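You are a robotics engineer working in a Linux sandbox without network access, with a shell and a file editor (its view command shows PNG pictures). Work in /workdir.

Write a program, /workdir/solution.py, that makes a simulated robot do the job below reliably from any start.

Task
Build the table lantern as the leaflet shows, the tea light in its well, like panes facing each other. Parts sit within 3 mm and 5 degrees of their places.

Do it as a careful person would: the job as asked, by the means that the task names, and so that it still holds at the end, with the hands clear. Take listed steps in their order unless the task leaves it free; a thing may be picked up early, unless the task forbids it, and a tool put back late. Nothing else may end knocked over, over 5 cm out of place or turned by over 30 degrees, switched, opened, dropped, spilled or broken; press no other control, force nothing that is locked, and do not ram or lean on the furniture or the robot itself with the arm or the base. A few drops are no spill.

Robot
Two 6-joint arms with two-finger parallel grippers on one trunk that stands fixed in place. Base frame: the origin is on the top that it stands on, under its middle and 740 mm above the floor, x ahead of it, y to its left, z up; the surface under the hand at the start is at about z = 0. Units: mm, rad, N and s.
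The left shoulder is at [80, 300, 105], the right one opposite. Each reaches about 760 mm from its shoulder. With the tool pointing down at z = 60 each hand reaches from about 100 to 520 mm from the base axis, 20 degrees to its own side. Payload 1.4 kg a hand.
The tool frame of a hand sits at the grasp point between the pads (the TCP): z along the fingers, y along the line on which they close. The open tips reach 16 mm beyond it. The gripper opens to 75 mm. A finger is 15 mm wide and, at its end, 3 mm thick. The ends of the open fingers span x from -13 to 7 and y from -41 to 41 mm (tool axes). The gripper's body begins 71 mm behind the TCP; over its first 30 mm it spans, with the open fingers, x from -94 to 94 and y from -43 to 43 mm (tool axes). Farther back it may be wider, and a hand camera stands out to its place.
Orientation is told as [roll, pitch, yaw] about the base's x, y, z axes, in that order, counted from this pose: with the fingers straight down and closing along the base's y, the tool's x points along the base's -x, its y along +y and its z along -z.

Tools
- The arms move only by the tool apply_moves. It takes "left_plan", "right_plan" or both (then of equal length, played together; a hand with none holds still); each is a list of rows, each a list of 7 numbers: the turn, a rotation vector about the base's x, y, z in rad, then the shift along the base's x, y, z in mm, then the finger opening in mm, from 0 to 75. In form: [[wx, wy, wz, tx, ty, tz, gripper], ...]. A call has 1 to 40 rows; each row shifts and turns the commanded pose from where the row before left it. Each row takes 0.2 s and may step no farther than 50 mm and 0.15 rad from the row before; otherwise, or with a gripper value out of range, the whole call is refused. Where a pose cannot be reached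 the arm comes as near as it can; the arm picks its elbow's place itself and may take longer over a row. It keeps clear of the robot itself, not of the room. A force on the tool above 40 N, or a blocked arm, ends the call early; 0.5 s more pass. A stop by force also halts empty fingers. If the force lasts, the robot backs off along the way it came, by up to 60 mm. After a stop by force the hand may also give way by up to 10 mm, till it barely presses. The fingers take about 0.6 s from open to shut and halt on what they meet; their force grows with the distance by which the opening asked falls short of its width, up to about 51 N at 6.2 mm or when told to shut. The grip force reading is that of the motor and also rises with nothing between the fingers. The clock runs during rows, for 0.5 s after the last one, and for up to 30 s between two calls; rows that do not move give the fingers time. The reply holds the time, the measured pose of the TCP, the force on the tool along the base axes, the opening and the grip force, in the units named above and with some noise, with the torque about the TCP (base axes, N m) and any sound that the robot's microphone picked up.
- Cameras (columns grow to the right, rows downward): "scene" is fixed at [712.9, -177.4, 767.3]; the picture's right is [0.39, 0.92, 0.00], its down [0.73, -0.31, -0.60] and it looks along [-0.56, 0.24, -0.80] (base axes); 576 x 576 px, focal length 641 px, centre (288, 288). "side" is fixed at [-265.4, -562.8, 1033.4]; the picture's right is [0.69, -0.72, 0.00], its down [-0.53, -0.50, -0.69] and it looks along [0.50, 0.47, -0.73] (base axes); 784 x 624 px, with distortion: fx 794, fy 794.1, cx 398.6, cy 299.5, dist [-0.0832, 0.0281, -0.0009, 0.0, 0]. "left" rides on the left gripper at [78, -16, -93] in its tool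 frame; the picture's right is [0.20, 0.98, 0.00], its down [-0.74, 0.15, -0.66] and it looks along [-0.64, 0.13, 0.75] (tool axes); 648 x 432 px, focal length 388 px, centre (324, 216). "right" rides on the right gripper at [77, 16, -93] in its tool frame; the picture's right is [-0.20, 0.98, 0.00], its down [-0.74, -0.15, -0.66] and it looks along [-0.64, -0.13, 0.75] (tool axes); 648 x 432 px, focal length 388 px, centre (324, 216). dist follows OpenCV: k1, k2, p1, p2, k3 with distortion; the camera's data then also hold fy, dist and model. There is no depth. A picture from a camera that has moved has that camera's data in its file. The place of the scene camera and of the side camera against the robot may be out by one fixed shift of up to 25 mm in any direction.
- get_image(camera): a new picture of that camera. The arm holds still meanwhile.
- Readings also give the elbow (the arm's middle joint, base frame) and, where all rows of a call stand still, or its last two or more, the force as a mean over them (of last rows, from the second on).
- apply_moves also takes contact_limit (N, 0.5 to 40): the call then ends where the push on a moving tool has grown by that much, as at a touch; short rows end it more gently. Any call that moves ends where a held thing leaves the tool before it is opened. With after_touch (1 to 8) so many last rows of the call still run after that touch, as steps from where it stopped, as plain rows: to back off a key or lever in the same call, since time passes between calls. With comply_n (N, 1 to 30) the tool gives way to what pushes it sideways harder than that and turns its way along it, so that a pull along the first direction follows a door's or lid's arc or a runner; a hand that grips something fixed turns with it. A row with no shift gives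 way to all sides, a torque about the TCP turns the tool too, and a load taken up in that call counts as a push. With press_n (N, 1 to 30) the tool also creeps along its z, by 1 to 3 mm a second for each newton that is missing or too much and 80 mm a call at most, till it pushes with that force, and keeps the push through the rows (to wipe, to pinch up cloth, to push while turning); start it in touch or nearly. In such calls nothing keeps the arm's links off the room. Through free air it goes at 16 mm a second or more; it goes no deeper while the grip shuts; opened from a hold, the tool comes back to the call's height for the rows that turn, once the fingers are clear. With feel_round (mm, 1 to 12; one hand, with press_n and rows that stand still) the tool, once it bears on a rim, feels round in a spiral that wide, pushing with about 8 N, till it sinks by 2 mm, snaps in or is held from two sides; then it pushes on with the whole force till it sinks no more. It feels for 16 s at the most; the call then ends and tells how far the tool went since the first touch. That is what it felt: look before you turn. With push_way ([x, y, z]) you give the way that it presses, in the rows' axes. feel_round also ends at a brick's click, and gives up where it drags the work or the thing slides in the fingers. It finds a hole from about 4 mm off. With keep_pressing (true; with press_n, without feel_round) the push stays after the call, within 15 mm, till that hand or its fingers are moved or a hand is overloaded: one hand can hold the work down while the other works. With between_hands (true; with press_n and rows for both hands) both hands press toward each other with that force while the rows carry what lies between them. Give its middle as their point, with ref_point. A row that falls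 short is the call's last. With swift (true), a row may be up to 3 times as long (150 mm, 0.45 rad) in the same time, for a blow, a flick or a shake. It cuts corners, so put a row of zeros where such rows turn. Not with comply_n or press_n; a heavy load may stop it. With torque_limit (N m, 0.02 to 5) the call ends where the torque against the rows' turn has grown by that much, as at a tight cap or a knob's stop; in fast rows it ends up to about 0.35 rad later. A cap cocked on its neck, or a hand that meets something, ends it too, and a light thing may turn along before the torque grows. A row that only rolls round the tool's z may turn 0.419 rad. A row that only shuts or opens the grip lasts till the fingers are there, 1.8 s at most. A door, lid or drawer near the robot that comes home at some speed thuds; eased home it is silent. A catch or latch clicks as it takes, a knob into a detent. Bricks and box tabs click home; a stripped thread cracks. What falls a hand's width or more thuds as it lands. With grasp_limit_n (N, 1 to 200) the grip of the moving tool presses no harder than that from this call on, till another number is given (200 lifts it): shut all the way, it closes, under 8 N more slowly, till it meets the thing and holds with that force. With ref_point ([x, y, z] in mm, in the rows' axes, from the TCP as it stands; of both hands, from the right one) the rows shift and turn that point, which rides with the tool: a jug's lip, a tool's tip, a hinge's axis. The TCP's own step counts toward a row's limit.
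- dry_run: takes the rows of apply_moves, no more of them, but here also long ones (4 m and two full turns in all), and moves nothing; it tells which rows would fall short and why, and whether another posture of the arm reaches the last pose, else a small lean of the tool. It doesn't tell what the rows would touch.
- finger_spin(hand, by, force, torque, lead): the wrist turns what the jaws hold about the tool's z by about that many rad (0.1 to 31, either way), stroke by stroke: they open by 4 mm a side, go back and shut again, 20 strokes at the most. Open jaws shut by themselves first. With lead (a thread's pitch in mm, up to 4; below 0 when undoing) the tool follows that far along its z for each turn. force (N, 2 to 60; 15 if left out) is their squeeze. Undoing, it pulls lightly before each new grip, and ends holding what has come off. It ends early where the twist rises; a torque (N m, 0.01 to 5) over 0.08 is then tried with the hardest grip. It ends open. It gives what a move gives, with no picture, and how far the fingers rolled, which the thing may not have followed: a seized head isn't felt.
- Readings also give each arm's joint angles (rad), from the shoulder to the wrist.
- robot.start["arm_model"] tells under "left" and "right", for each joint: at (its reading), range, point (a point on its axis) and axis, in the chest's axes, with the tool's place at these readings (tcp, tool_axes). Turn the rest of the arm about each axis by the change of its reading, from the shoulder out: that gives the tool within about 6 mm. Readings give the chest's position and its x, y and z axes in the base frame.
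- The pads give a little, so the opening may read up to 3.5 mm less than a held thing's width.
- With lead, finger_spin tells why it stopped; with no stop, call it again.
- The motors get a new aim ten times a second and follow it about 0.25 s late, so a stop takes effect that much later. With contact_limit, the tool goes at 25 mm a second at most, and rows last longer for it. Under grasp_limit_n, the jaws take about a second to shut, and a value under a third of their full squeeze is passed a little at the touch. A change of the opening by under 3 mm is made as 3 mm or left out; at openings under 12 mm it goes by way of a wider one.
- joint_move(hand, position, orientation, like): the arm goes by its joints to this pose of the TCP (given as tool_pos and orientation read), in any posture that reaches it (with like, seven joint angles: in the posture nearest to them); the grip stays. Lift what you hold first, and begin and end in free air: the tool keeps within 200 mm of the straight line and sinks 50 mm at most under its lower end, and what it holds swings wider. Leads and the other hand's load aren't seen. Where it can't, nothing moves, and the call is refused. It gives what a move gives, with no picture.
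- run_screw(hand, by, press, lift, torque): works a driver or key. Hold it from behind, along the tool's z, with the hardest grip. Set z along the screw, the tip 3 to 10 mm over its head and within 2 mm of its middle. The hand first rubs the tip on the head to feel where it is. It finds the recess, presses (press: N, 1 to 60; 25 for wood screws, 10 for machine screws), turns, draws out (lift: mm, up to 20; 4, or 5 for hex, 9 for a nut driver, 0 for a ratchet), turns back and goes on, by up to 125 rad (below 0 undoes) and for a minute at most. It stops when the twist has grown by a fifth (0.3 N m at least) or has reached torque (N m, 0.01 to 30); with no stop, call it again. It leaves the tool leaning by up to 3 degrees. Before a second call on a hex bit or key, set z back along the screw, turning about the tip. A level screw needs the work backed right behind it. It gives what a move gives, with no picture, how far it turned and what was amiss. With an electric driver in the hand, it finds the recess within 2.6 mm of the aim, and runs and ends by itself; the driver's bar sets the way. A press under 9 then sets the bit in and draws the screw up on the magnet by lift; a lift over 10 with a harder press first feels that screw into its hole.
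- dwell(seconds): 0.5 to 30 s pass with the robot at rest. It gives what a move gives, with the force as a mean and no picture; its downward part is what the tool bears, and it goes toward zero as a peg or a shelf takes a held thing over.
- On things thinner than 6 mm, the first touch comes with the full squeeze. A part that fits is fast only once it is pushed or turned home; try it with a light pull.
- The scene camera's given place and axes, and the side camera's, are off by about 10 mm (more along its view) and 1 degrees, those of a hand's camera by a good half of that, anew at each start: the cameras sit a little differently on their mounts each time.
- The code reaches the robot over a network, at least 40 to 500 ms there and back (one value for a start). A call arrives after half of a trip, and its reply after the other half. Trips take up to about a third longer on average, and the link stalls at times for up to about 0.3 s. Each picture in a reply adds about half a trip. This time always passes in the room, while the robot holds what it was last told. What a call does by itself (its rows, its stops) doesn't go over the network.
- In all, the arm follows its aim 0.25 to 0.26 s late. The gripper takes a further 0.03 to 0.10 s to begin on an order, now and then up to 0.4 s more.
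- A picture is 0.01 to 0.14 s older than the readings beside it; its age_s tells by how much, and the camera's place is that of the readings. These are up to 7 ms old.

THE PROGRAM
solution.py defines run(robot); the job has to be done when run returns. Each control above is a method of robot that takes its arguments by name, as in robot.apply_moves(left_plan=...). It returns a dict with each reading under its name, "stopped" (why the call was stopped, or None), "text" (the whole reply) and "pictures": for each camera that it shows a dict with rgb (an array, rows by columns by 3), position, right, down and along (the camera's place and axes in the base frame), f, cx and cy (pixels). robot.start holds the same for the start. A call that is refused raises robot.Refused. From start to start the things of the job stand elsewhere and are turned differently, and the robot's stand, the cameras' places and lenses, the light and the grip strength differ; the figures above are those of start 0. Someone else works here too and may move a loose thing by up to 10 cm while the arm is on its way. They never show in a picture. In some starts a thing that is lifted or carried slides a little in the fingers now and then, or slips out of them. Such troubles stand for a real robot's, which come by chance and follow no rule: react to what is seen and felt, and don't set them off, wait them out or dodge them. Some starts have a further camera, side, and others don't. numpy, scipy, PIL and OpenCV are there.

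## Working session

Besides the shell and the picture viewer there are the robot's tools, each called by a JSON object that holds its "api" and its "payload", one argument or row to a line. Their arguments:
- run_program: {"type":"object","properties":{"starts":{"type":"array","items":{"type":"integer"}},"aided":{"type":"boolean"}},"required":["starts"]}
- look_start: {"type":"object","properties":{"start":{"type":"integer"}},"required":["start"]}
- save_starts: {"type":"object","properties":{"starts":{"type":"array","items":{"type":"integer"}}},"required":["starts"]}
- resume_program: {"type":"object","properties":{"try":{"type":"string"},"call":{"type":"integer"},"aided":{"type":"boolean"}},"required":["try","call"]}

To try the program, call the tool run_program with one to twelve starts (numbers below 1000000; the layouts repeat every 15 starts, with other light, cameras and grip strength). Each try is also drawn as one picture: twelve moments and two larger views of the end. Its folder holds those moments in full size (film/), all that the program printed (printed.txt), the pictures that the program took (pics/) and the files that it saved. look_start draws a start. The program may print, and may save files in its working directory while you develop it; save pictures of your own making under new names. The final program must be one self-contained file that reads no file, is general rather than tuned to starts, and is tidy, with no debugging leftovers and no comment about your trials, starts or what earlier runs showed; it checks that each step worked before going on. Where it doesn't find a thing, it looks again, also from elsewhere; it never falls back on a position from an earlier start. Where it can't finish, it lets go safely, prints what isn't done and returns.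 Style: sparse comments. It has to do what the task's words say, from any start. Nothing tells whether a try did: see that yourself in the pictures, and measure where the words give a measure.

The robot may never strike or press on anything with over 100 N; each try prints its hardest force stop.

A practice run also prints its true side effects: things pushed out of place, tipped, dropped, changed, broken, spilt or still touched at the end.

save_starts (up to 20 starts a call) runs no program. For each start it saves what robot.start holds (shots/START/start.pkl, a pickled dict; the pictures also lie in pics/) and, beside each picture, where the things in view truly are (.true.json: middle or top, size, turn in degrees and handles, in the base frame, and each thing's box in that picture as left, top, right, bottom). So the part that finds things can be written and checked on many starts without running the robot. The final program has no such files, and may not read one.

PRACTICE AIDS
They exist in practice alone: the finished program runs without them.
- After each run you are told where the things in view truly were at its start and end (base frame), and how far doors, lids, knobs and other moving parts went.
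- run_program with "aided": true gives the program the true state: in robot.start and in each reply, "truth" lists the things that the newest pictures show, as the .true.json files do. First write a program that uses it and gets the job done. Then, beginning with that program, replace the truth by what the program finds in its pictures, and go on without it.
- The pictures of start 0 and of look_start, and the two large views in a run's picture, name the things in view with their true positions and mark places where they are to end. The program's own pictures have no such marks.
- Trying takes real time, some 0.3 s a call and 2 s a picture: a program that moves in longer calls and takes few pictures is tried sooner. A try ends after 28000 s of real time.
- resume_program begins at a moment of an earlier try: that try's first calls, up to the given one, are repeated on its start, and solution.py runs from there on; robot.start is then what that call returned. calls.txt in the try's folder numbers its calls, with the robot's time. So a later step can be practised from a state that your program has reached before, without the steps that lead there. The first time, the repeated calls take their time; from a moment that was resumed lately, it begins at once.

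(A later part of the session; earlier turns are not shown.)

```bash
cd /workdir/dev && ls src && wc -l src/*.py && cat src/e_belief.py
```

```text
a_geom.py
b_shape.py
c_parts.py
d_match.py
e_belief.py
f_arm.py
g_space.py
h_view.py
i_world.py
j_build.py
k_build.py
l_run.py
  108 src/a_geom.py
   94 src/b_shape.py
  213 src/c_parts.py
  218 src/d_match.py
  153 src/e_belief.py
  229 src/f_arm.py
   98 src/g_space.py
  188 src/h_view.py
  167 src/i_world.py
   86 src/j_build.py
  299 src/k_build.py
    7 src/l_run.py
 1860 total
# ---------------------------------------------------------------- the estimate

LIFT = 32.0
HOVER = 20.0


class Unknown:
    """A pose or a vector whose error the filter tracks."""

    def __init__(self, belief, value, cov):
        self.belief, self.value = belief, value
        self.span = slice(len(belief.cov), len(belief.cov) + len(cov))
        belief.cov = block_diag(belief.cov, cov)
        belief.unknowns.append(self)
        self.prior = cov

    def shift(self, step):
        if self.value.ndim == 1:
            self.value = self.value + step
            return
        # A pose's error is counted in its own axes, so the covariance has to turn against them.
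        F, cov = adjoint(inv(nudge(step))), self.belief.cov
        cov[self.span] = F @ cov[self.span]
        cov[:, self.span] = cov[:, self.span] @ F.T
        self.value = self.value @ nudge(step)

    def loosen(self, cov):
        self.belief.cov[self.span, self.span] += cov

    def fade(self, keep, cov):
        """Keeps only a share of what was known, and fills up with the given uncertainty."""
        self.belief.cov[self.span] *= keep
        self.belief.cov[:, self.span] *= keep
        self.loosen(cov * (1 - keep ** 2))

    def reset(self, value, cov):
        self.value, self.prior = value, cov
        self.fade(0, cov)


class Belief:
    def __init__(self):
        self.cov, self.unknowns = np.zeros((0, 0)), []

    def fuse(self, H, info, drive):
        """Takes in a measurement of H times the errors, given in information form."""
        cross = self.cov @ H.T
        gain = cross @ np.linalg.inv(np.eye(len(H)) + info @ H @ cross)
        self.cov -= gain @ info @ cross.T
        self.cov = (self.cov + self.cov.T) / 2
        step = gain @ drive
        for unknown in self.unknowns:
            unknown.shift(step[unknown.span])


class Body:
    """Something that rides on a parent (the table if None) at an uncertain offset."""

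    def __init__(self, belief, parent, offset, cov):
        self.belief, self.parent, self.offset = belief, parent, Unknown(belief, offset, cov)

    def pose(self):
        return self.parent.pose() @ self.offset.value if self.parent else self.offset.value

    def slope(self):
        if self.parent:
            H = adjoint(inv(self.offset.value)) @ self.parent.slope()
        else:
            H = np.zeros((6, len(self.belief.cov)))
        H[:, self.offset.span] += np.eye(6)
        return H

    def seen_from(self, other):
        """The pose in the other's axes, and how it depends on the errors."""
        T = inv(other.pose()) @ self.pose()
        return T, self.slope() - adjoint(inv(T)) @ other.slope()

    def move_to(self, parent):
        self.offset.value, H = self.seen_from(parent) if parent else (self.pose(), self.slope())
        self.parent = parent
        F = np.eye(len(self.belief.cov))
        F[self.offset.span] = H
        self.belief.cov = F @ self.belief.cov @ F.T


class Seat:
    """A place for a part on a body, or on the table if None; mouth: how high above it the part is free."""

    def __init__(self, body, offset, mouth):
        self.body, self.offset, self.mouth = body, offset, mouth

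    def pose(self):
        return self.body.pose() @ self.offset if self.body else self.offset

    def jolt(self, share):
        if self.body:
            self.body.offset.loosen(self.body.unrest * share ** 2)

    def turned_like(self, part):
        return max(self.pose() @ part.kind.turns, key=lambda T: (T * part.pose())[:3, :3].sum())

    def offset_of(self, part):
        """How far the foot of a part is beside its way in, and how high above the seat."""
        points, T, U = part.kind.shape.points, part.pose(), self.turned_like(part)
        heights = apply(U, points)[:, 2]
        foot = np.zeros((1, 3)) if part.kind is LIGHT else points[heights < heights.min() + 1]
        off = apply(T, foot) - apply(U, foot)
        return norm(off[:, :2], axis=1).max(), off[:, 2].mean()

    def way_out(self, part):
        return max(self.mouth + HOVER, LIFT) - self.offset_of(part)[1]

    def holds(self, part):
        D, middle = inv(self.turned_like(part)) @ part.pose(), part.kind.shape.middle
        angle = tilt_of(D) if part.kind is LIGHT else norm(rotvec(D[:3, :3]))
        return norm(apply(D, middle) - middle) < 2.5 and angle < 4 * DEG


class Part(Body):
    """seat: its last place; unrest: how far it may have shifted unseen; lost: the last good look didn't show it;
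    unsure: it has shifted in the fingers, as only that hand has seen; tried: the arms and grasps used so far;
    votes: while its kind is open, how much speaks for each.
    """

    def __init__(self, belief, kind, seat=Seat(None, place(z=-500), 0), cov=spread(1, 1)):
        super().__init__(belief, seat.body, seat.offset, cov)
        self.kind, self.seat, self.unrest, self.lost = kind, seat, 2 * cov, seat.body is None
        self.done, self.unsure, self.misses, self.votes, self.tried = False, False, 0, {}, []

    def middle(self):
        return apply(self.pose(), self.kind.shape.middle)

    def about_middle(self, cov):
        """The covariance of its pose for motions about its middle in the table's axes. The light has no yaw."""
        free = np.array([1, 1, self.kind is not LIGHT, 1, 1, 1])
        return in_axes(cov, place(*-self.middle()) @ self.pose()) * np.outer(free, free)

    def points(self):
        return apply(self.pose(), self.kind.shape.points)

    def balls(self):
        return carry(self.pose(), self.kind.shape.balls)

    def root(self):
        return self.parent if isinstance(self.parent, Part) else self

    def held(self):
        return self.root().parent is not None

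    def missing(self):
        return self.lost or self.root().lost
```

```bash
cd /workdir/dev && cat src/k_build.py
```

```text
# ---------------------------------------------------------------- building

IN_FINGERS = spread((0.5, 6, 0.5), (4, 0.3, 5))
PADS_KNOW = np.linalg.inv(spread((0.5, 90, 0.5), (100, 0.3, 100)))
IN_SEAT = spread((2.5, 2.5, 1.5), (3, 3, 4))
IN_SOCKET = spread((0.08, 0.08, 1.2), (0.2, 0.2, 0.2))
TRIES = 10
STEPS = [(LIGHT, WELL_DEPTH, [place(z=BASE_TOP - WELL_DEPTH)]),
         (POST, TENON, [place(*corner * PITCH, BASE_TOP - TENON) for corner in CORNERS]),
         (STAR, POST_LENGTH - TENON, [place(0, y, BASE_TOP) for y in (-PITCH, PITCH)]),
         (HEART, POST_LENGTH - TENON, [place(x, 0, BASE_TOP, np.pi / 2) for x in (-PITCH, PITCH)]),
         (FRAME, TENON, [place(z=SHOULDER)]),
         (ROOF, PLUG, [place(z=SHOULDER + FRAME_HEIGHT - PLUG)])]


class Builder(Planner):
    def __init__(self, robot):
        super().__init__(robot)
        self.jobs = {}

    def due(self):
        return next((part for part in self.jobs if not part.done), None)

    def holder(self, part):
        return next((arm for arm in self.arms if part.parent is arm.hand), None)

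    def make_way(self, arm, Q):
        """Parks the other arm if it is where this one is going."""
        other = self.other(arm)
        if apart(self.balls(arm, Q, self.hand(arm)), self.balls(other, other.q, self.hand(other))) < 2 * MARGIN:
            self.park(other)

    def reach(self, arm, target, eyes, watch):
        """Takes the hand to a pose that goes with a part, with a halt on the way to see that nothing has moved."""
        for short in (130, 0):
            goal = target()
            self.space(arm).travel(arm.solve(goal), short)
            for eye in eyes:
                if eye is arm or eye.lens.shows(apply(inv(eye.camera.pose()), self.base.middle()), -60):
                    self.look(eye, watch)
            if any(part.missing() for part in watch if part) or distance(goal, target()) > 12:
                raise Failed("something isn't where it was")

    def take(self, arm, part, grip):
        """Shuts the fingers on a part."""
        kind = part.kind
        arm.fingers(kind.opening)
        self.reach(arm, lambda: part.pose() @ grip @ BACK, [arm], [part])
        goal = part.pose() @ grip
        arm.glide(goal @ place(z=-16))
        self.look(arm, [part])
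        if part.missing() or norm(between(goal, part.pose() @ grip)[3:]) > 8:
            arm.glide(arm.hand.pose() @ BACK)
            raise Failed(f"the {kind.name} isn't where it was")
        for _ in range(5):
            arm.glide(part.pose() @ grip, 4)
            if (np.abs(between(part.pose() @ grip, arm.hand.pose())[3:]) < (1.2, 0.6, 1)).all():
                break
        if distance(part.pose() @ grip, arm.hand.pose()) < 5:
            arm.relax()
            arm.fingers(0.0, grasp_limit_n=kind.force)
        if not kind.fills(arm.gap):
            arm.fingers(arm.opening or min(max(kind.opening, arm.gap + 12), OPEN))
            arm.glide(arm.hand.pose() @ BACK)
            self.look(arm, [part])
            raise Failed(f"the fingers missed the {kind.name}")
        part.root().offset.loosen(part.root().unrest * 0.1 ** 2)
        part.move_to(arm.hand)
        part.unrest = in_axes(IN_FINGERS, part.offset.value) + (kind is ROOF) * spread(3 * UP, 0)
        part.offset.loosen(in_axes(spread((3, 1.5, 3), (1, 2, 1)), part.offset.value))
        # The pads square and centre the part between them.
        held, H = part.seen_from(arm.hand)
        self.belief.fuse(adjoint(held) @ H, PADS_KNOW, -PADS_KNOW @ between(place(), held @ grip))

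    def check_hold(self, arm, part):
        if not part.kind.fills(arm.gap):
            raise Failed(f"the {part.kind.name} has left the fingers")
        part.offset.loosen(part.unrest * 0.05 ** 2)
        self.look(arm, [part])
        if part.lost:
            raise Failed(f"the {part.kind.name} has shifted in the fingers")

    def lift(self, arm, part, seat):
        """Draws a part straight out of a seat, if it is in it."""
        for _ in range(3):
            if seat.offset_of(part)[0] < 40 and seat.way_out(part) > 8:
                arm.glide(place(z=seat.way_out(part)) @ arm.hand.pose(), 5)
                self.check_hold(arm, part)

    def hand_over(self, giver, part, q, grip):
        taker = self.other(giver)
        self.make_way(giver, q)
        self.space(giver).travel(q)
        self.check_hold(giver, part)
        self.take(taker, part, grip)
        giver.fingers(part.kind.opening)
        giver.glide(giver.hand.pose() @ BACK)
        self.check_hold(taker, part)
        return taker

    def square_posts(self, touched=False):
        """A post gives way while it is touched, and stands square on its shoulders again afterwards."""
        for post in self.parts:
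            if post.kind is POST and post.done:
                post.offset.reset(post.seat.offset, IN_SOCKET + touched * spread((0.6, 0.6, 1), 0))

    def insert(self, arm, part, seat, low):
        """Lines the part up over its seat and lowers it to a height; where it catches, lifts it and tries anew."""
        eye, mouth = self.other(arm), seat.mouth

        def steer(height, aside):
            arm.glide(place(*aside, height) @ seat.pose() @ inv(part.offset.value), 4)
            return seat.offset_of(part)

        def watch():
            self.square_posts(seat.offset_of(part)[1] < mouth and part.kind in (STAR, HEART, FRAME))
            self.look(eye, [seat.body, part])
            self.check_hold(arm, part)
            if seat.body and seat.body.lost or seat.offset_of(part)[0] > 20:
                raise Failed(f"the {part.kind.name} isn't over its seat")
            if seat.body is self.base and self.due() is not part and seat.offset_of(part)[1] > mouth:
                raise Failed(f"the {self.due().kind.name} is out of its place")
            return seat.offset_of(part)

        start = mouth + 3.5
        for attempt in range(8):
            aside = RNG.normal(0, 0.15 * attempt, 2)
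            for k in range(8):
                miss, height = steer(start, aside)
                if k in (0, 2):
                    miss, height = watch()
                if k and miss < 0.9 + norm(aside) and abs(height - start) < 2:
                    break
            stalls = 0
            while stalls < 2 and height > (low + 1.5 if low else -0.5):
                step = 5 if height > mouth - 22 else np.clip((height - low) / 2, 5, 18)
                before, height = height, steer(max(height - step, low or -2.0), aside * (height > mouth - 14))[1]
                stalls = stalls + 1 if before - height < 0.7 else 0
            seat.jolt(0.1)
            arm.unsettle(0.3)
            height = watch()[1]
            if height < low + (max(2.5, 0.3 * mouth) if attempt else 1.8):
                return
            start = min(height + 8 + 2 * attempt, mouth + 3.5)
        raise Failed(f"the {part.kind.name} doesn't go in")

    def release(self, arm, part, seat):
        arm.relax()
        arm.fingers(part.kind.opening)
        self.leave(part, seat)
        arm.glide(arm.hand.pose() @ BACK)
        self.square_posts()

    def leave(self, part, seat):
        """The part is out of the fingers, and sinks into this seat."""
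        part.move_to(seat.body)
        part.seat, part.unrest = seat, IN_SEAT
        part.offset.loosen(IN_SEAT * 0.2 ** 2 + spread(0, UP * seat.offset_of(part)[1]))
        part.offset.value[2, 3] = seat.offset[2, 3]
        seat.jolt(0.05)

    def deliver(self, arm, part, seat):
        kind = part.kind
        meeting = self.plan(arm, part, inv(part.offset.value)[None], np.zeros(1), seat)[2]
        if meeting:
            arm = self.hand_over(arm, part, *meeting)
        eye, grip = self.other(arm), inv(part.offset.value)
        merit = self.seat_merits(arm, part, seat, grip)
        if merit.max() == -np.inf:
            raise BadHold(f"the {kind.name} can't be seated as it is held")
        slide, turn, _ = np.unravel_index(merit.argmax(), merit.shape)
        seat = Seat(seat.body, seat.offset @ kind.turns[turn], seat.mouth)
        stages = [place(z=z) @ seat.pose() for z in (0, seat.mouth, seat.mouth + HOVER)]
        Q = arm.solve(stages @ grip)
        self.make_way(arm, Q)
        self.reach(arm, lambda: place(z=seat.mouth + HOVER) @ seat.pose() @ inv(part.offset.value),
                   [eye, arm], [seat.body, part])
        foot = apply(stages[1], lattice(kind.shape.points.max(0) * [1, 1, 0] + [0, 0, 6], 25) + UP * 7)
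        blockers = self.blockers(part, arm, Q[1])
        eye.fingers(OPEN)
        self.view(eye, foot, 200, 30, (stages[1] - arm.camera.pose())[:3, 3], blockers,
                  [self.balls(arm, Q, self.hand(arm)) + [0, 0, 0, 10]])
        for camera in (eye, arm):
            self.look(camera, [seat.body, part])
        self.insert(arm, part, seat, SLIDES[slide])
        self.release(arm, part, seat)
        for camera in (arm, eye):
            self.look(camera, [part])

    def put_back(self):
        for part in self.parts:
            if arm := self.holder(part):
                self.deliver(arm, part, part.seat)

    def lay_down(self, arm, part):
        """Lowers a part on to a free spot of the table, as flat as the arm can hold it, and lets go."""
        count, height = 4000, 2 * MARGIN
        axes = tool_axes(*RNG.uniform([-1.5, -0.3, -1.6], [1.5, 1.3, 1.6], (count, 3)).T)
        tools = pose(axes, RNG.uniform([100, -450, 0], [450, 450, 0], (count, 3)))
        tools[:, 2, 3] = height - (carry(tools, self.hand(arm)) @ [0, 0, 1, -1]).min(1)
        middles = tools @ np.r_[apply(part.offset.value, part.kind.shape.middle), 1]
        space, tools = self.space(arm), tools[np.argsort(middles[:, 2])]
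        for T in tools[arm.chain.room(arm.solve(place(z=-height) @ tools)) > 0.1]:
            if space.clearance(arm.solve(T[None]))[0] > MARGIN + 5:
                space.travel(arm.solve(T))
                for _ in range(2):
                    arm.glide(place(z=-height - 2) @ T, 4)
                return self.release(arm, part, Seat(None, part.pose(), 0))
        raise Failed(f"no free spot for the {part.kind.name}")

    def seated(self, part):
        """Whether the part sits in its place in the lantern; in doubt, it is looked at from elsewhere."""
        for arm in self.arms:
            if part.seat.body is not self.base or not part.missing() and part.seat.holds(part):
                break
            part.offset.loosen(IN_SEAT * 0.3 ** 2)
            self.scan(arm, part.middle(), [part])
        return part.seat.body is self.base and not part.missing() and part.seat.holds(part)

    def fill(self, part, seat):
        """Takes a part from wherever it is to its seat."""
        self.find([part, self.base])
        if not part.held():
            if self.seated(part):
                return
            self.put_back()
            arm, grip = self.choose(part, seat)
            tool = part.pose() @ grip
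            self.make_way(arm, arm.solve(np.array([tool, place(z=part.seat.way_out(part) + 60) @ tool])))
            self.take(arm, part, grip)
        for through in (part.seat, seat):
            self.lift(self.holder(part), part, through)
        self.find([part])
        try:
            if not part.kind.is_firm(inv(part.offset.value)):
                raise BadHold(f"the {part.kind.name} hangs by its edge")
            self.deliver(self.holder(part), part, seat)
        except BadHold:
            self.put_back()
            raise
        if not self.seated(part):
            raise Failed(f"the {part.kind.name} isn't seated")

    def recover(self):
        """A part that has left the fingers is looked for below where it was."""
        for (part, goal), arm in itertools.product(self.jobs.items(), self.arms):
            if part.parent is not arm.hand:
                continue
            with contextlib.suppress(Failed):
                arm.relax()
            if not part.kind.fills(arm.gap):
                below = min(part.seat, goal, key=lambda seat: norm((seat.pose() - part.pose())[:2, 3]))
                if norm((below.pose() - part.pose())[:2, 3]) > 15:
                    below = Seat(None, place(*part.middle()[:2]), 0)
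                self.leave(part, below)
                part.lost = True
                with contextlib.suppress(Failed):
                    arm.fingers(part.kind.opening)
                    arm.glide(arm.hand.pose() @ BACK)

    def pair_up(self):
        """Each part with its seat, in the leaflet's order: near parts first, into the far seats."""
        for kind, mouth, offsets in STEPS:
            parts = [part for part in self.parts if part.kind is kind]
            foot = min((arm.chain.foot for arm in self.arms), key=lambda foot: norm(foot - parts[0].middle()))
            seats = [Seat(self.base, offset, mouth) for offset in offsets]
            yield from zip(sorted(parts, key=lambda part: norm(part.middle() - foot)),
                           sorted(seats, key=lambda seat: -norm(seat.pose()[:3, 3] - foot)))

    def build(self):
        self.survey()
        self.jobs, failures = dict(self.pair_up()), []
        while part := self.due():
            try:
                self.fill(part, self.jobs[part])
                part.done = True
                self.square_posts()
            except Failed as trouble:
                print(f"Setback: {trouble}.")
                self.recover()
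                failures.append(part)
                if failures.count(part) == TRIES:
                    raise

    def finish(self):
        """Puts down what is still held, takes both hands away and tells what isn't done."""
        with contextlib.suppress(Failed):
            self.put_back()
        for part in self.parts * 3:
            if arm := self.holder(part):
                with contextlib.suppress(Failed):
                    self.lay_down(arm, part)
        for arm in self.arms * 2:
            with contextlib.suppress(Failed):
                self.park(arm)
        left = [part.kind.name for part in self.jobs if not part.done] if self.jobs else ["all parts"]
        print("Not in place: " + ", ".join(left) if left else "The lantern is built.")
```

```bash
cd /workdir/dev && cat src/d_match.py src/h_view.py
```

```text
# ---------------------------------------------------------------- pictures

TABLE_COLOUR = np.array([100, 115, 84], np.float32)


def likeness(colours, stuff, pale=0.0):
    """How much each colour looks like a material, from 0 to 1; pale allows for shade and gloss."""
    r, g, b = np.moveaxis(np.asarray(colours, np.float32) + 5, -1, 0)
    warm, deep = np.log(r / g), np.log(g / b)
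    if stuff == "table":
        return ramp(-warm, 0.0, 0.08) * ramp(deep, 0.0, 0.1)
    if stuff == "wood":
        return ramp(warm + pale, 0.03, 0.14) * ramp(deep + pale, 0.12, 0.26)
    if stuff == "birch":
        return likeness(colours, "wood", pale) * ramp(3 * pale - warm, -0.31, -0.25)
    if stuff == "yellow":
        return ramp(warm + pale, 0.03, 0.14) * ramp(deep + 7 * pale, 0.6, 0.85)
    if stuff == "red":
        return ramp(warm - deep + 2 * pale, 0.05, 0.25) * ramp(warm + 1.5 * pale, 0.15, 0.3)
    if stuff == "blue":
        return ramp(1.5 * pale - deep, 0.05, 0.2) * ramp(1.5 * pale - warm, 0.05, 0.2)
    if stuff == "white":
        return ramp(warm + pale / 3, -0.08, 0.0) * ramp(-deep, -0.5, -0.36) * ramp(g, 50, 85)
    return ramp(-np.abs(deep - warm), -0.36, -0.2) * ramp(-g, -150, -110) * ramp(-warm, -0.36, -0.26)


def sample(image, uv):
    flat = uv.reshape(len(uv), -1, 2).astype(np.float32)
    values = cv2.remap(image, flat, None, cv2.INTER_LINEAR, borderMode=cv2.BORDER_REPLICATE)
    return values.reshape(uv.shape[:-1] + image.shape[2:])


class Picture:
    def __init__(self, data):
        self.f = data["f"]
        self.centre = np.array([data["cx"], data["cy"]]) - 0.5
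        axes = np.array([data["right"], data["down"], data["along"]]).T
        self.told = pose(Rotation.from_matrix(axes).as_matrix(), data["position"])
        self.rgb = cv2.GaussianBlur(np.asarray(data["rgb"], np.float32), (0, 0), 0.6)
        self.size = np.array(self.rgb.shape[1::-1])

    def table_colours(self):
        colours = self.rgb[::12, ::12].reshape(-1, 3)
        r, g, b = colours.T
        return colours[(r < 1.02 * g) & (b < 0.9 * g) & (g > 40)]

    def project(self, P):
        return self.f * P[..., :2] / np.maximum(P[..., 2:], 1.0) + self.centre

    def shows(self, P, border=3):
        uv = self.project(P)
        return (P[..., 2] > 15) & (uv > border).all(-1) & (uv < self.size - 1 - border).all(-1)

    def contrast(self, C, inside, outside, width):
        """For sets of points: how much of their outline has the one mask within and the other without."""
        uv = self.project(C)
        hull = np.take_along_axis(uv, (uv @ circle(1, 0, 12)[:, :2].T).argmax(1)[..., None], 1)[:, :, None]
        side = np.roll(hull, -1, 1) - hull
        length = norm(side, axis=3) + 1e-6
        on, out = hull + side * np.linspace(0.1, 0.9, 5)[:, None], side[..., ::-1] * [width, -width] / length[..., None]
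        return (sample(inside, on - out) * sample(outside, on + out) * length).mean(2).sum(1) / length.sum((1, 2))


class Stretches:
    """The visible edges of a shape at a pose in the camera's axes, cut into short stretches."""

    def __init__(self, picture, shape, T, blockers, step=12.0):
        eye = inv(T)[:3, 3]
        E = shape.edges
        to_eye = eye - (E[:, :3] + E[:, 3:6]) / 2
        facing = np.einsum("nkj,nj->kn", E[:, 6:12].reshape(-1, 2, 3), to_eye) / norm(to_eye, axis=1)
        (first, second), frontal = facing > 0, facing[0] > 0.3
        glancing = (facing.max(0) < 0.18) & (E[:, 12] == CREASE)
        use = np.flatnonzero(np.choose(E[:, 12].astype(int), [first | second, frontal, first ^ second, frontal]))
        way = E[use, 3:6] - E[use, :3]
        pixels = norm(np.cross(way, to_eye[use]), axis=1) / (to_eye[use] ** 2).sum(1) * picture.f
        counts = np.clip(np.round(pixels / step), 1, 24).astype(int)
        index, parts = np.repeat(use, counts), np.repeat(counts, counts)
        order = np.arange(len(index)) - np.repeat(np.cumsum(counts) - counts, counts)
        way = np.repeat(way, counts, 0) / parts[:, None]
        P = E[index, :3] + way * (order[:, None] + 0.5)
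        C = apply(T, P)
        along = picture.project(apply(T, P + way / 2)) - picture.project(apply(T, P - way / 2))
        length = norm(along, axis=1)
        keep = np.flatnonzero(picture.shows(C, 5) & (length > 2.5))
        keep = keep[~shape.hides(eye, P[keep], -0.12)]
        for other, U, grow in blockers:
            keep = keep[~other.hides(inv(U)[:3, 3], apply(inv(U), C[keep]), grow)]
        uv = picture.project(C)
        along /= np.maximum(length, 1e-6)[:, None]
        out = np.c_[-along[:, 1], along[:, 0]] * np.where(first[index], 1, -1)[:, None]
        kind = np.where((first ^ second)[index] & (E[index, 12] != RIM), OUTLINE, E[index, 12])

        # A crease right beside another edge can't be told from it.
        gap = uv[keep][None] - uv[keep][:, None]
        beside = ((np.abs((gap * out[keep][:, None]).sum(2)) < 3.5) & (norm(gap, axis=2) < step)
                  & (np.abs(along[keep] @ along[keep].T) > 0.98) & (index[keep][None] != index[keep][:, None]))
        keep = keep[~(beside.any(1) & (kind[keep] == CREASE))]

        self.picture = picture
        self.P, self.uv, self.along, self.out = P[keep], uv[keep], along[keep], out[keep]
        self.length, self.kind, self.index = length[keep], kind[keep], index[keep]
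        self.stuff = E[self.index, 13].astype(int)
        faint = (self.kind == CREASE) | glancing[self.index]
        self.worth = np.sqrt(np.minimum(self.length / step, 1)) * np.where(faint, 0.4, 1.0)

    def slopes(self, T):
        """Offsets of the stretches along their normals at pose T, and how they change with a nudge."""
        C = apply(T, self.P)
        across = np.c_[self.out, -(self.out * C[:, :2]).sum(1) / C[:, 2]] * (self.picture.f / C[:, 2:])
        across = across @ T[:3, :3]
        return ((self.picture.project(C) - self.uv) * self.out).sum(1), np.c_[np.cross(self.P, across), across]

    def search(self, reach, most=6):
        """The likeliest colour steps on each normal: their offsets and weights."""
        span = int(reach.max()) + 4
        offsets = np.arange(-span, span + 1.0)
        sideways = np.linspace(-0.33, 0.33, 5) * np.minimum(self.length, 14)[:, None]
        uv = (self.uv[:, None, None] + self.out[:, None, None] * offsets[:, None, None]
              + (self.along[:, None] * sideways[..., None])[:, None])
        profile = sample(self.picture.rgb, uv).mean(2)
        change = profile[:, 2:] - profile[:, :-2]
        steep = norm(change, axis=2)
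        before, mid, after = steep[:, 1:-3], steep[:, 2:-2], steep[:, 3:-1]
        inner, outer = (profile[:, :-6] + profile[:, 1:-5] * 3) / 4, (profile[:, 6:] + profile[:, 5:-1] * 3) / 4
        contrast = mid / (norm(profile[:, 3:-3], axis=2) + 40)
        weight = contrast ** 2 / (contrast ** 2 + 0.05 ** 2) * (0.7 + 0.3 * ramp(contrast, 0.05, 0.25))
        inside, outside = np.zeros_like(weight), np.zeros_like(weight)
        kind = self.kind[:, None]
        for s in np.unique(self.stuff):
            rows = self.stuff == s
            inside[rows] = likeness(inner[rows], STUFFS[s], 0.1)
            outside[rows] = likeness(outer[rows], STUFFS[s], 0.1 * (kind[rows] == CREASE))
        darker = change[:, 2:-2].sum(2) < 0
        weight *= (0.1 + 0.9 * inside) * np.select(
            [kind == RIM, kind == CREASE, kind == PRINT],
            [darker * (1 - 0.7 * likeness(outer, "table") * ramp(outer[..., 1], 60, 90)), 0.1 + 0.9 * outside,
             change[:, 2:-2, 2] > 0], 1 - 0.3 * outside)
        weight *= (mid >= before) & (mid > after) & (np.abs(offsets[3:-3]) <= reach[:, None])
        where = offsets[3:-3] + np.clip((after - before) / np.maximum(2 * (2 * mid - before - after), 1e-6), -0.5, 0.5)
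        best = np.argsort(-weight, axis=1)[:, :most]
        self.found, self.weight = np.take_along_axis(where, best, 1), np.take_along_axis(weight, best, 1)

    def pull(self, offsets, width):
        """For given offsets: how well each stretch is borne out, and the way to its colour step."""
        miss = self.found - offsets[..., None]
        fit = self.weight * np.exp(-0.5 * (miss / width) ** 2)
        best = fit.argmax(-1)[..., None]
        return np.take_along_axis(fit, best, -1)[..., 0], np.take_along_axis(miss, best, -1)[..., 0]


class Match:
    """The pose of a shape in a picture, near a guess with a given covariance."""

    def __init__(self, picture, shape, guess, cov, blockers=(), tries=240):
        self.T, self.support, self.share, self.size = guess, 0.0, 0.0, 0.0
        self.guess, self.stiff = guess, np.linalg.inv(cov)
        for stage in range(4):
            edges = Stretches(picture, shape, self.T, blockers)
            self.size = edges.worth.sum()
            if len(edges.P) < 6:
                self.support = self.share = 0.0
                return
            J = edges.slopes(self.T)[1]
            sigma = np.sqrt(np.einsum("ni,ij,nj->n", J, cov, J))
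            edges.search(np.clip(3 * sigma + 3, 4, (45, 12, 4, 4)[stage]), 6 if stage < 2 else 3)
            before = self.T
            if stage < 2:
                self.T = self.T @ nudge(self.best_draw(edges, J, cov, tries // (1 + stage)))
            self.settle(edges)
            if stage and np.abs(J @ between(before, self.T)).max() < 1:
                break

    def score(self):
        return self.support - 0.35 * self.size

    def best_draw(self, edges, J, cov, tries):
        """Draws poses that each meet a few colour steps exactly and keeps the best supported one."""
        home = between(self.T, self.guess)
        x, S = np.tile(home, (tries, 1)), np.tile(cov, (tries, 1, 1))
        odds = edges.weight[:, 0] * edges.worth / np.sqrt(np.bincount(edges.index)[edges.index]) + 1e-9
        for i in RNG.choice(len(J), (12, tries), p=odds / odds.sum()):
            gain = np.einsum("hij,hj->hi", S, J[i])
            var = (gain * J[i]).sum(1) + 0.5
            miss = edges.found[i] - (J[i] * x).sum(1)[:, None]
            chance = np.cumsum(edges.weight[i] ** 2 * np.exp(-0.4 * miss ** 2 / var[:, None]), 1)
            pick = (chance < (RNG.random(tries) * (chance[:, -1] + 0.03))[:, None]).sum(1)
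            gain *= (pick < miss.shape[1])[:, None]
            x += gain * (miss[np.arange(tries), pick % miss.shape[1]] / var)[:, None]
            S -= gain[:, :, None] * gain[:, None] / var[:, None, None]
        x[0] = 0

        def merit(x, width):
            return edges.pull(x @ J.T, width)[0] @ edges.worth - 0.3 * (((x - home) @ self.stiff) * (x - home)).sum(1)

        x = x[np.argsort(-merit(x, 1.8))[:16]]
        for width in (2.5, 1.8, 1.2, 1.0):
            fit, miss = edges.pull(x @ J.T, width)
            fit = fit * edges.worth * 2
            A = (J.T * fit[:, None]) @ J + self.stiff
            x += np.linalg.solve(A, ((fit * miss) @ J - (x - home) @ self.stiff)[..., None])[..., 0]
        return x[merit(x, 0.9).argmax()]

    def settle(self, edges):
        # Stretches of one edge share their error, so a long edge counts less than its length.
        trust = edges.worth / (0.3 ** 2 + 0.15 ** 2 * np.bincount(edges.index)[edges.index])
        for width in (1.3, 1.0, 0.8, 0.8):
            offsets, J = edges.slopes(self.T)
            fit, miss = edges.pull(offsets, width)
            self.info = (J.T * fit * trust) @ J
            drive = (fit * trust * miss) @ J
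            step = np.linalg.solve(self.info + self.stiff, drive + self.stiff @ between(self.T, self.guess))
            self.T, self.drive = self.T @ nudge(step), drive - self.info @ step
        self.edges, self.fit, self.miss = edges, fit, miss
        self.support = fit @ edges.worth
        self.share = self.support / self.size


# ---------------------------------------------------------------- seeing

ON_TABLE = spread((0.05, 0.05, 5), (7, 7, 0.05))
SWINGS = (-70, -55, -40, -26, -13, 13, 26, 40, 55, 70)
FALLEN = spread(6, 6)
HIGHEST_REST = 30.0


class Links:
    """An arm's links, as something that hides things."""

    def __init__(self, balls):
        self.balls = balls

    def hides(self, eye, P, grow):
        rays, centres = P - eye, self.balls[:, :3] - eye
        along, length = rays @ centres.T, (rays * rays).sum(1)[:, None]
        t = np.clip(along / length, 0, 1)
        return ((centres * centres).sum(1) - 2 * t * along + t * t * length < (self.balls[:, 3] + grow) ** 2).any(1)


def unhidden(eye, P, blockers):
    keep = np.arange(len(P))
    for shape, T, grow in blockers:
        keep = keep[~shape.hides(apply(inv(T), eye), apply(inv(T), P[keep]), grow)]
    return keep


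class View:
    """One picture from a hand camera, and what it tells about the parts."""

    def __init__(self, world, arm):
        self.world, self.belief, self.arm, self.picture = world, world.belief, arm, arm.picture()

    def blockers(self, but=None):
        own = hand_shape(round(self.arm.gap)), self.arm.hand.pose(), 1.0
        return [own] + self.world.blockers(but, self.world.other(self.arm))

    def colours(self, P, but=None):
        """Which of the points are in sight, and their colours."""
        camera = self.arm.camera.pose()
        C = apply(inv(camera), P)
        seen = np.flatnonzero(self.picture.shows(C))
        seen = seen[unhidden(camera[:3, 3], P[seen], self.blockers(but))]
        columns, rows = self.picture.project(C[seen]).round().astype(int).T
        return seen, self.picture.rgb[rows, columns]

    def match(self, part, extra=0.0, slide=0.0, swing=0.0):
        """Matches a part where it should be, or where it is after a slide and a swing in the fingers."""
        back, H = inv(self.arm.camera.pose()), part.seen_from(self.arm.camera)[1]
        pad = part.parent.pose() @ place(*PAD) if swing else place()
        T = back @ place(z=-slide) @ pad @ nudge([0, swing * DEG, 0, 0, 0, 0]) @ inv(pad) @ part.pose()
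        blockers = [(shape, back @ U, grow) for shape, U, grow in self.blockers(part)]
        cov = H @ self.belief.cov @ H.T + spread(0.1, 0.2) + extra
        matches = [Match(self.picture, kind.shape, T, cov, blockers) for kind in part.votes or [part.kind]]
        best = max(matches, key=Match.score)
        best.rivals = dict(zip(part.votes, matches))
        return best

    def fuse(self, body, match):
        T, H = body.seen_from(self.arm.camera)
        share = np.linalg.inv(np.eye(6) + match.info @ spread(0.06, 0.12))
        self.belief.fuse(H, share @ match.info, share @ (match.drive - match.info @ between(match.T, T)))

    def find_fingers(self):
        """The open fingers show how the camera sits on the hand."""
        T, H = self.arm.hand.seen_from(self.arm.camera)
        match = Match(self.picture, finger_outline(self.arm.gap), T, H @ self.belief.cov @ H.T, tries=600)
        if match.share > 0.6:
            self.fuse(self.arm.hand, match)
        return match.share > 0.6

    def track(self, part, wary):
        match = self.match(part)
        if match.size < 6:
            return
        if wary or match.share < 0.6:
            slides = (-12, 0, 9, 18, 27) if part.held() else (0,)
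            guesses = [self.match(part, part.unrest, slide) for slide in slides]
            if part.held() and match.share < 0.45 and max(guess.share for guess in guesses) < 0.6:
                swung = (self.match(part, part.unrest, slide, swing) for slide in (0, 14) for swing in SWINGS)
                guesses += [guess for guess in swung if guess.support > 25]
            wide = max(guesses, key=Match.score)
            if wide.share > 0.6 and wide.support > 12 and wide.score() > match.score() + 1.5 + match.support * (
                    0.03 if part.held() else 0.15):
                jump = between(part.seen_from(self.arm.camera)[0], wide.T)
                part.offset.loosen(part.unrest + np.outer(jump, jump))
                match = wide
                part.unsure |= distance(place(), nudge(jump)) > 4
        if match.share > 0.55 and (match.support > 12 or not part.lost):
            self.fuse(part, match)
            part.lost, part.misses = False, 0
            part.unsure &= part.parent is self.arm.hand
            for kind, rival in match.rivals.items():
                part.votes[kind] += rival.support
        elif match.size > 15 and match.share < 0.3:
            part.misses += 1
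            if not part.done or part.misses > 2:
                part.lost, part.done = True, False

    def masks(self, part):
        """Where the part's colour shows but not on a known part, and where the table or other known parts show."""
        picture, stuff = self.picture, part.kind.shape.stuff
        alike, unlike = np.zeros((2, *picture.rgb.shape[:2]), np.float32)
        for other in self.world.parts:
            for *_, points in () if other.missing() else other.kind.shape.solids:
                C = apply(inv(self.arm.camera.pose()) @ other.pose(), points)
                if C[:, 2].min() > 15:
                    outline = cv2.convexHull(picture.project(C).round().astype(np.int32))
                    cv2.fillConvexPoly(alike if other.kind.shape.stuff == stuff else unlike, outline, 1)
        inside = (likeness(picture.rgb, stuff) * (1 - alike)).astype(np.float32)
        return inside, np.maximum(likeness(picture.rgb, "table"), 0.7 * unlike * (1 - inside)).astype(np.float32)

    def guesses(self, part, masks, fallen):
        """Poses at which the part's outline runs around its colour: flat on the table, or fallen in any way."""
        kind, picture, camera = part.kind, self.picture, self.arm.camera.pose()
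        pixels = np.argwhere((masks[0] > 0.6) & (cv2.blur(masks[1], (61, 61)) > 0.1))[:, ::-1]
        rays = np.c_[(pixels - picture.centre) / picture.f, np.ones(len(pixels))] @ camera[:3, :3].T
        spots = camera[:2, 3] + rays[:, :2] * (camera[2, 3] - 25) / np.maximum(-rays[:, 2:], 0.01)
        spots = spots[(np.abs(spots - [330, 0]) < [400, 560]).all(1)]
        if len(spots) < 150:
            return []

        def merit(ways, width):
            C = carry(inv(camera) @ kind.lying(ways), kind.shape.corners)
            return picture.contrast(C, *blurred, width)

        count, free = 4000, np.array([1, fallen, fallen, 1, 1, fallen])
        ways = RNG.uniform(-1, 1, (count, 6)) * [np.pi, np.pi, np.pi, 40, 40, HIGHEST_REST] * free
        ways[:, 1] += RNG.choice(kind.rests, count)
        ways[:, 3:] = np.c_[ways[:, 3:5] + RNG.choice(spots, count), np.abs(ways[:, 5])]
        for width, count in ((9, 200), (5, 100), (2.5, 60)):
            blurred = [cv2.GaussianBlur(mask, (0, 0), width) for mask in masks]
            merits = merit(ways, width)
            ways, merits = (values[np.argsort(-merits)[:count]] for values in (ways, merits))
            for _ in range(50 if fallen else 15):
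                size = width * RNG.uniform(0.2, 1.5, (count, 1))
                tried = ways + RNG.normal(0, [0.02, 0.03, 0.02, 1, 1, 1], ways.shape) * free * size
                tried[:, 5] = np.clip(tried[:, 5], 0, HIGHEST_REST)
                gains = merit(tried, width) - merits
                ways[gains > 0], merits = tried[gains > 0], merits + np.maximum(gains, 0)
        poses = []
        for T in kind.lying(ways[np.argsort(-merits)])[:(merits > max(0.15, 0.6 * merits.max())).sum()]:
            axis = np.outer([0, 2], kind.shape.middle)
            if all(np.abs(apply(T, axis) - apply(U, axis)).max() > 14 for U in poses):
                poses.append(T)
        return poses[:10 if fallen else 5]

    def plausible(self, part):
        """Whether the part is clear of the others, and the table shows just where the part leaves it open."""
        shape, back = part.kind.shape, inv(part.pose())
        P = apply(part.pose(), shape.middle + lattice(0.42 * np.ptp(shape.points, axis=0), 10))
        P[:, 2] = part.points()[:, 2].min()
        seen, colours = self.colours(P, part)
        hidden = shape.hides(apply(back, self.arm.camera.pose()[:3, 3]), apply(back, P[seen]))
        others = [other for other in self.world.parts if other.root() is not part and not other.missing()]
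        table = likeness(colours, "table") > 0.5
        in_sight = len(seen) > len(P) * (0.05 if any(other.parent is part for other in self.world.parts) else 0.3)
        return (in_sight and (hidden & table).mean() < 0.05 and (hidden | table).mean() > 0.8
                and all(apart(part.balls(), other.balls()) > -14 for other in others))

    def search(self, part):
        """Looks for a lost part, with whatever stands in it, all over the table."""
        before, masks = (part.parent, part.offset.value), self.masks(part)
        members = [other for other in self.world.parts if other.parent is part]
        best = 0.62, None, None, None
        for fallen in (False, True)[:1 + bool(part.tried)]:
            for T in self.guesses(part, masks, fallen):
                if members:
                    T = max(T @ part.kind.turns, key=lambda U: U[:3, 0] @ before[1][:3, 0])
                part.parent, part.offset.value, part.lost = None, T, False
                match = self.match(part, part.about_middle(FALLEN if fallen else 4 * ON_TABLE))
                part.offset.value = self.arm.camera.pose() @ match.T
                matches = [self.match(each) for each in [part] + members]
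                share = sum(m.support for m in matches) / (sum(m.size for m in matches) + 1) - 0.05 * fallen
                whole = self.picture.shows(apply(match.T, part.kind.shape.points)).mean() > 0.6
                if whole and min(share, matches[0].share) > best[0] and self.plausible(part):
                    best = share, part.offset.value if fallen else T, matches[0], fallen
                part.parent, part.offset.value, part.lost = *before, True
        _, T, match, fallen = best
        if match:
            part.parent, part.offset.value, part.lost = None, T, False
            part.unrest = part.about_middle(FALLEN if fallen else ON_TABLE)
            part.offset.reset(T, part.about_middle(spread((0.1, 0.1, 20), (60, 60, 0.1)) + 9 * FALLEN * fallen))
            self.fuse(part, match)
            part.seat = Seat(None, part.pose(), 0)
```

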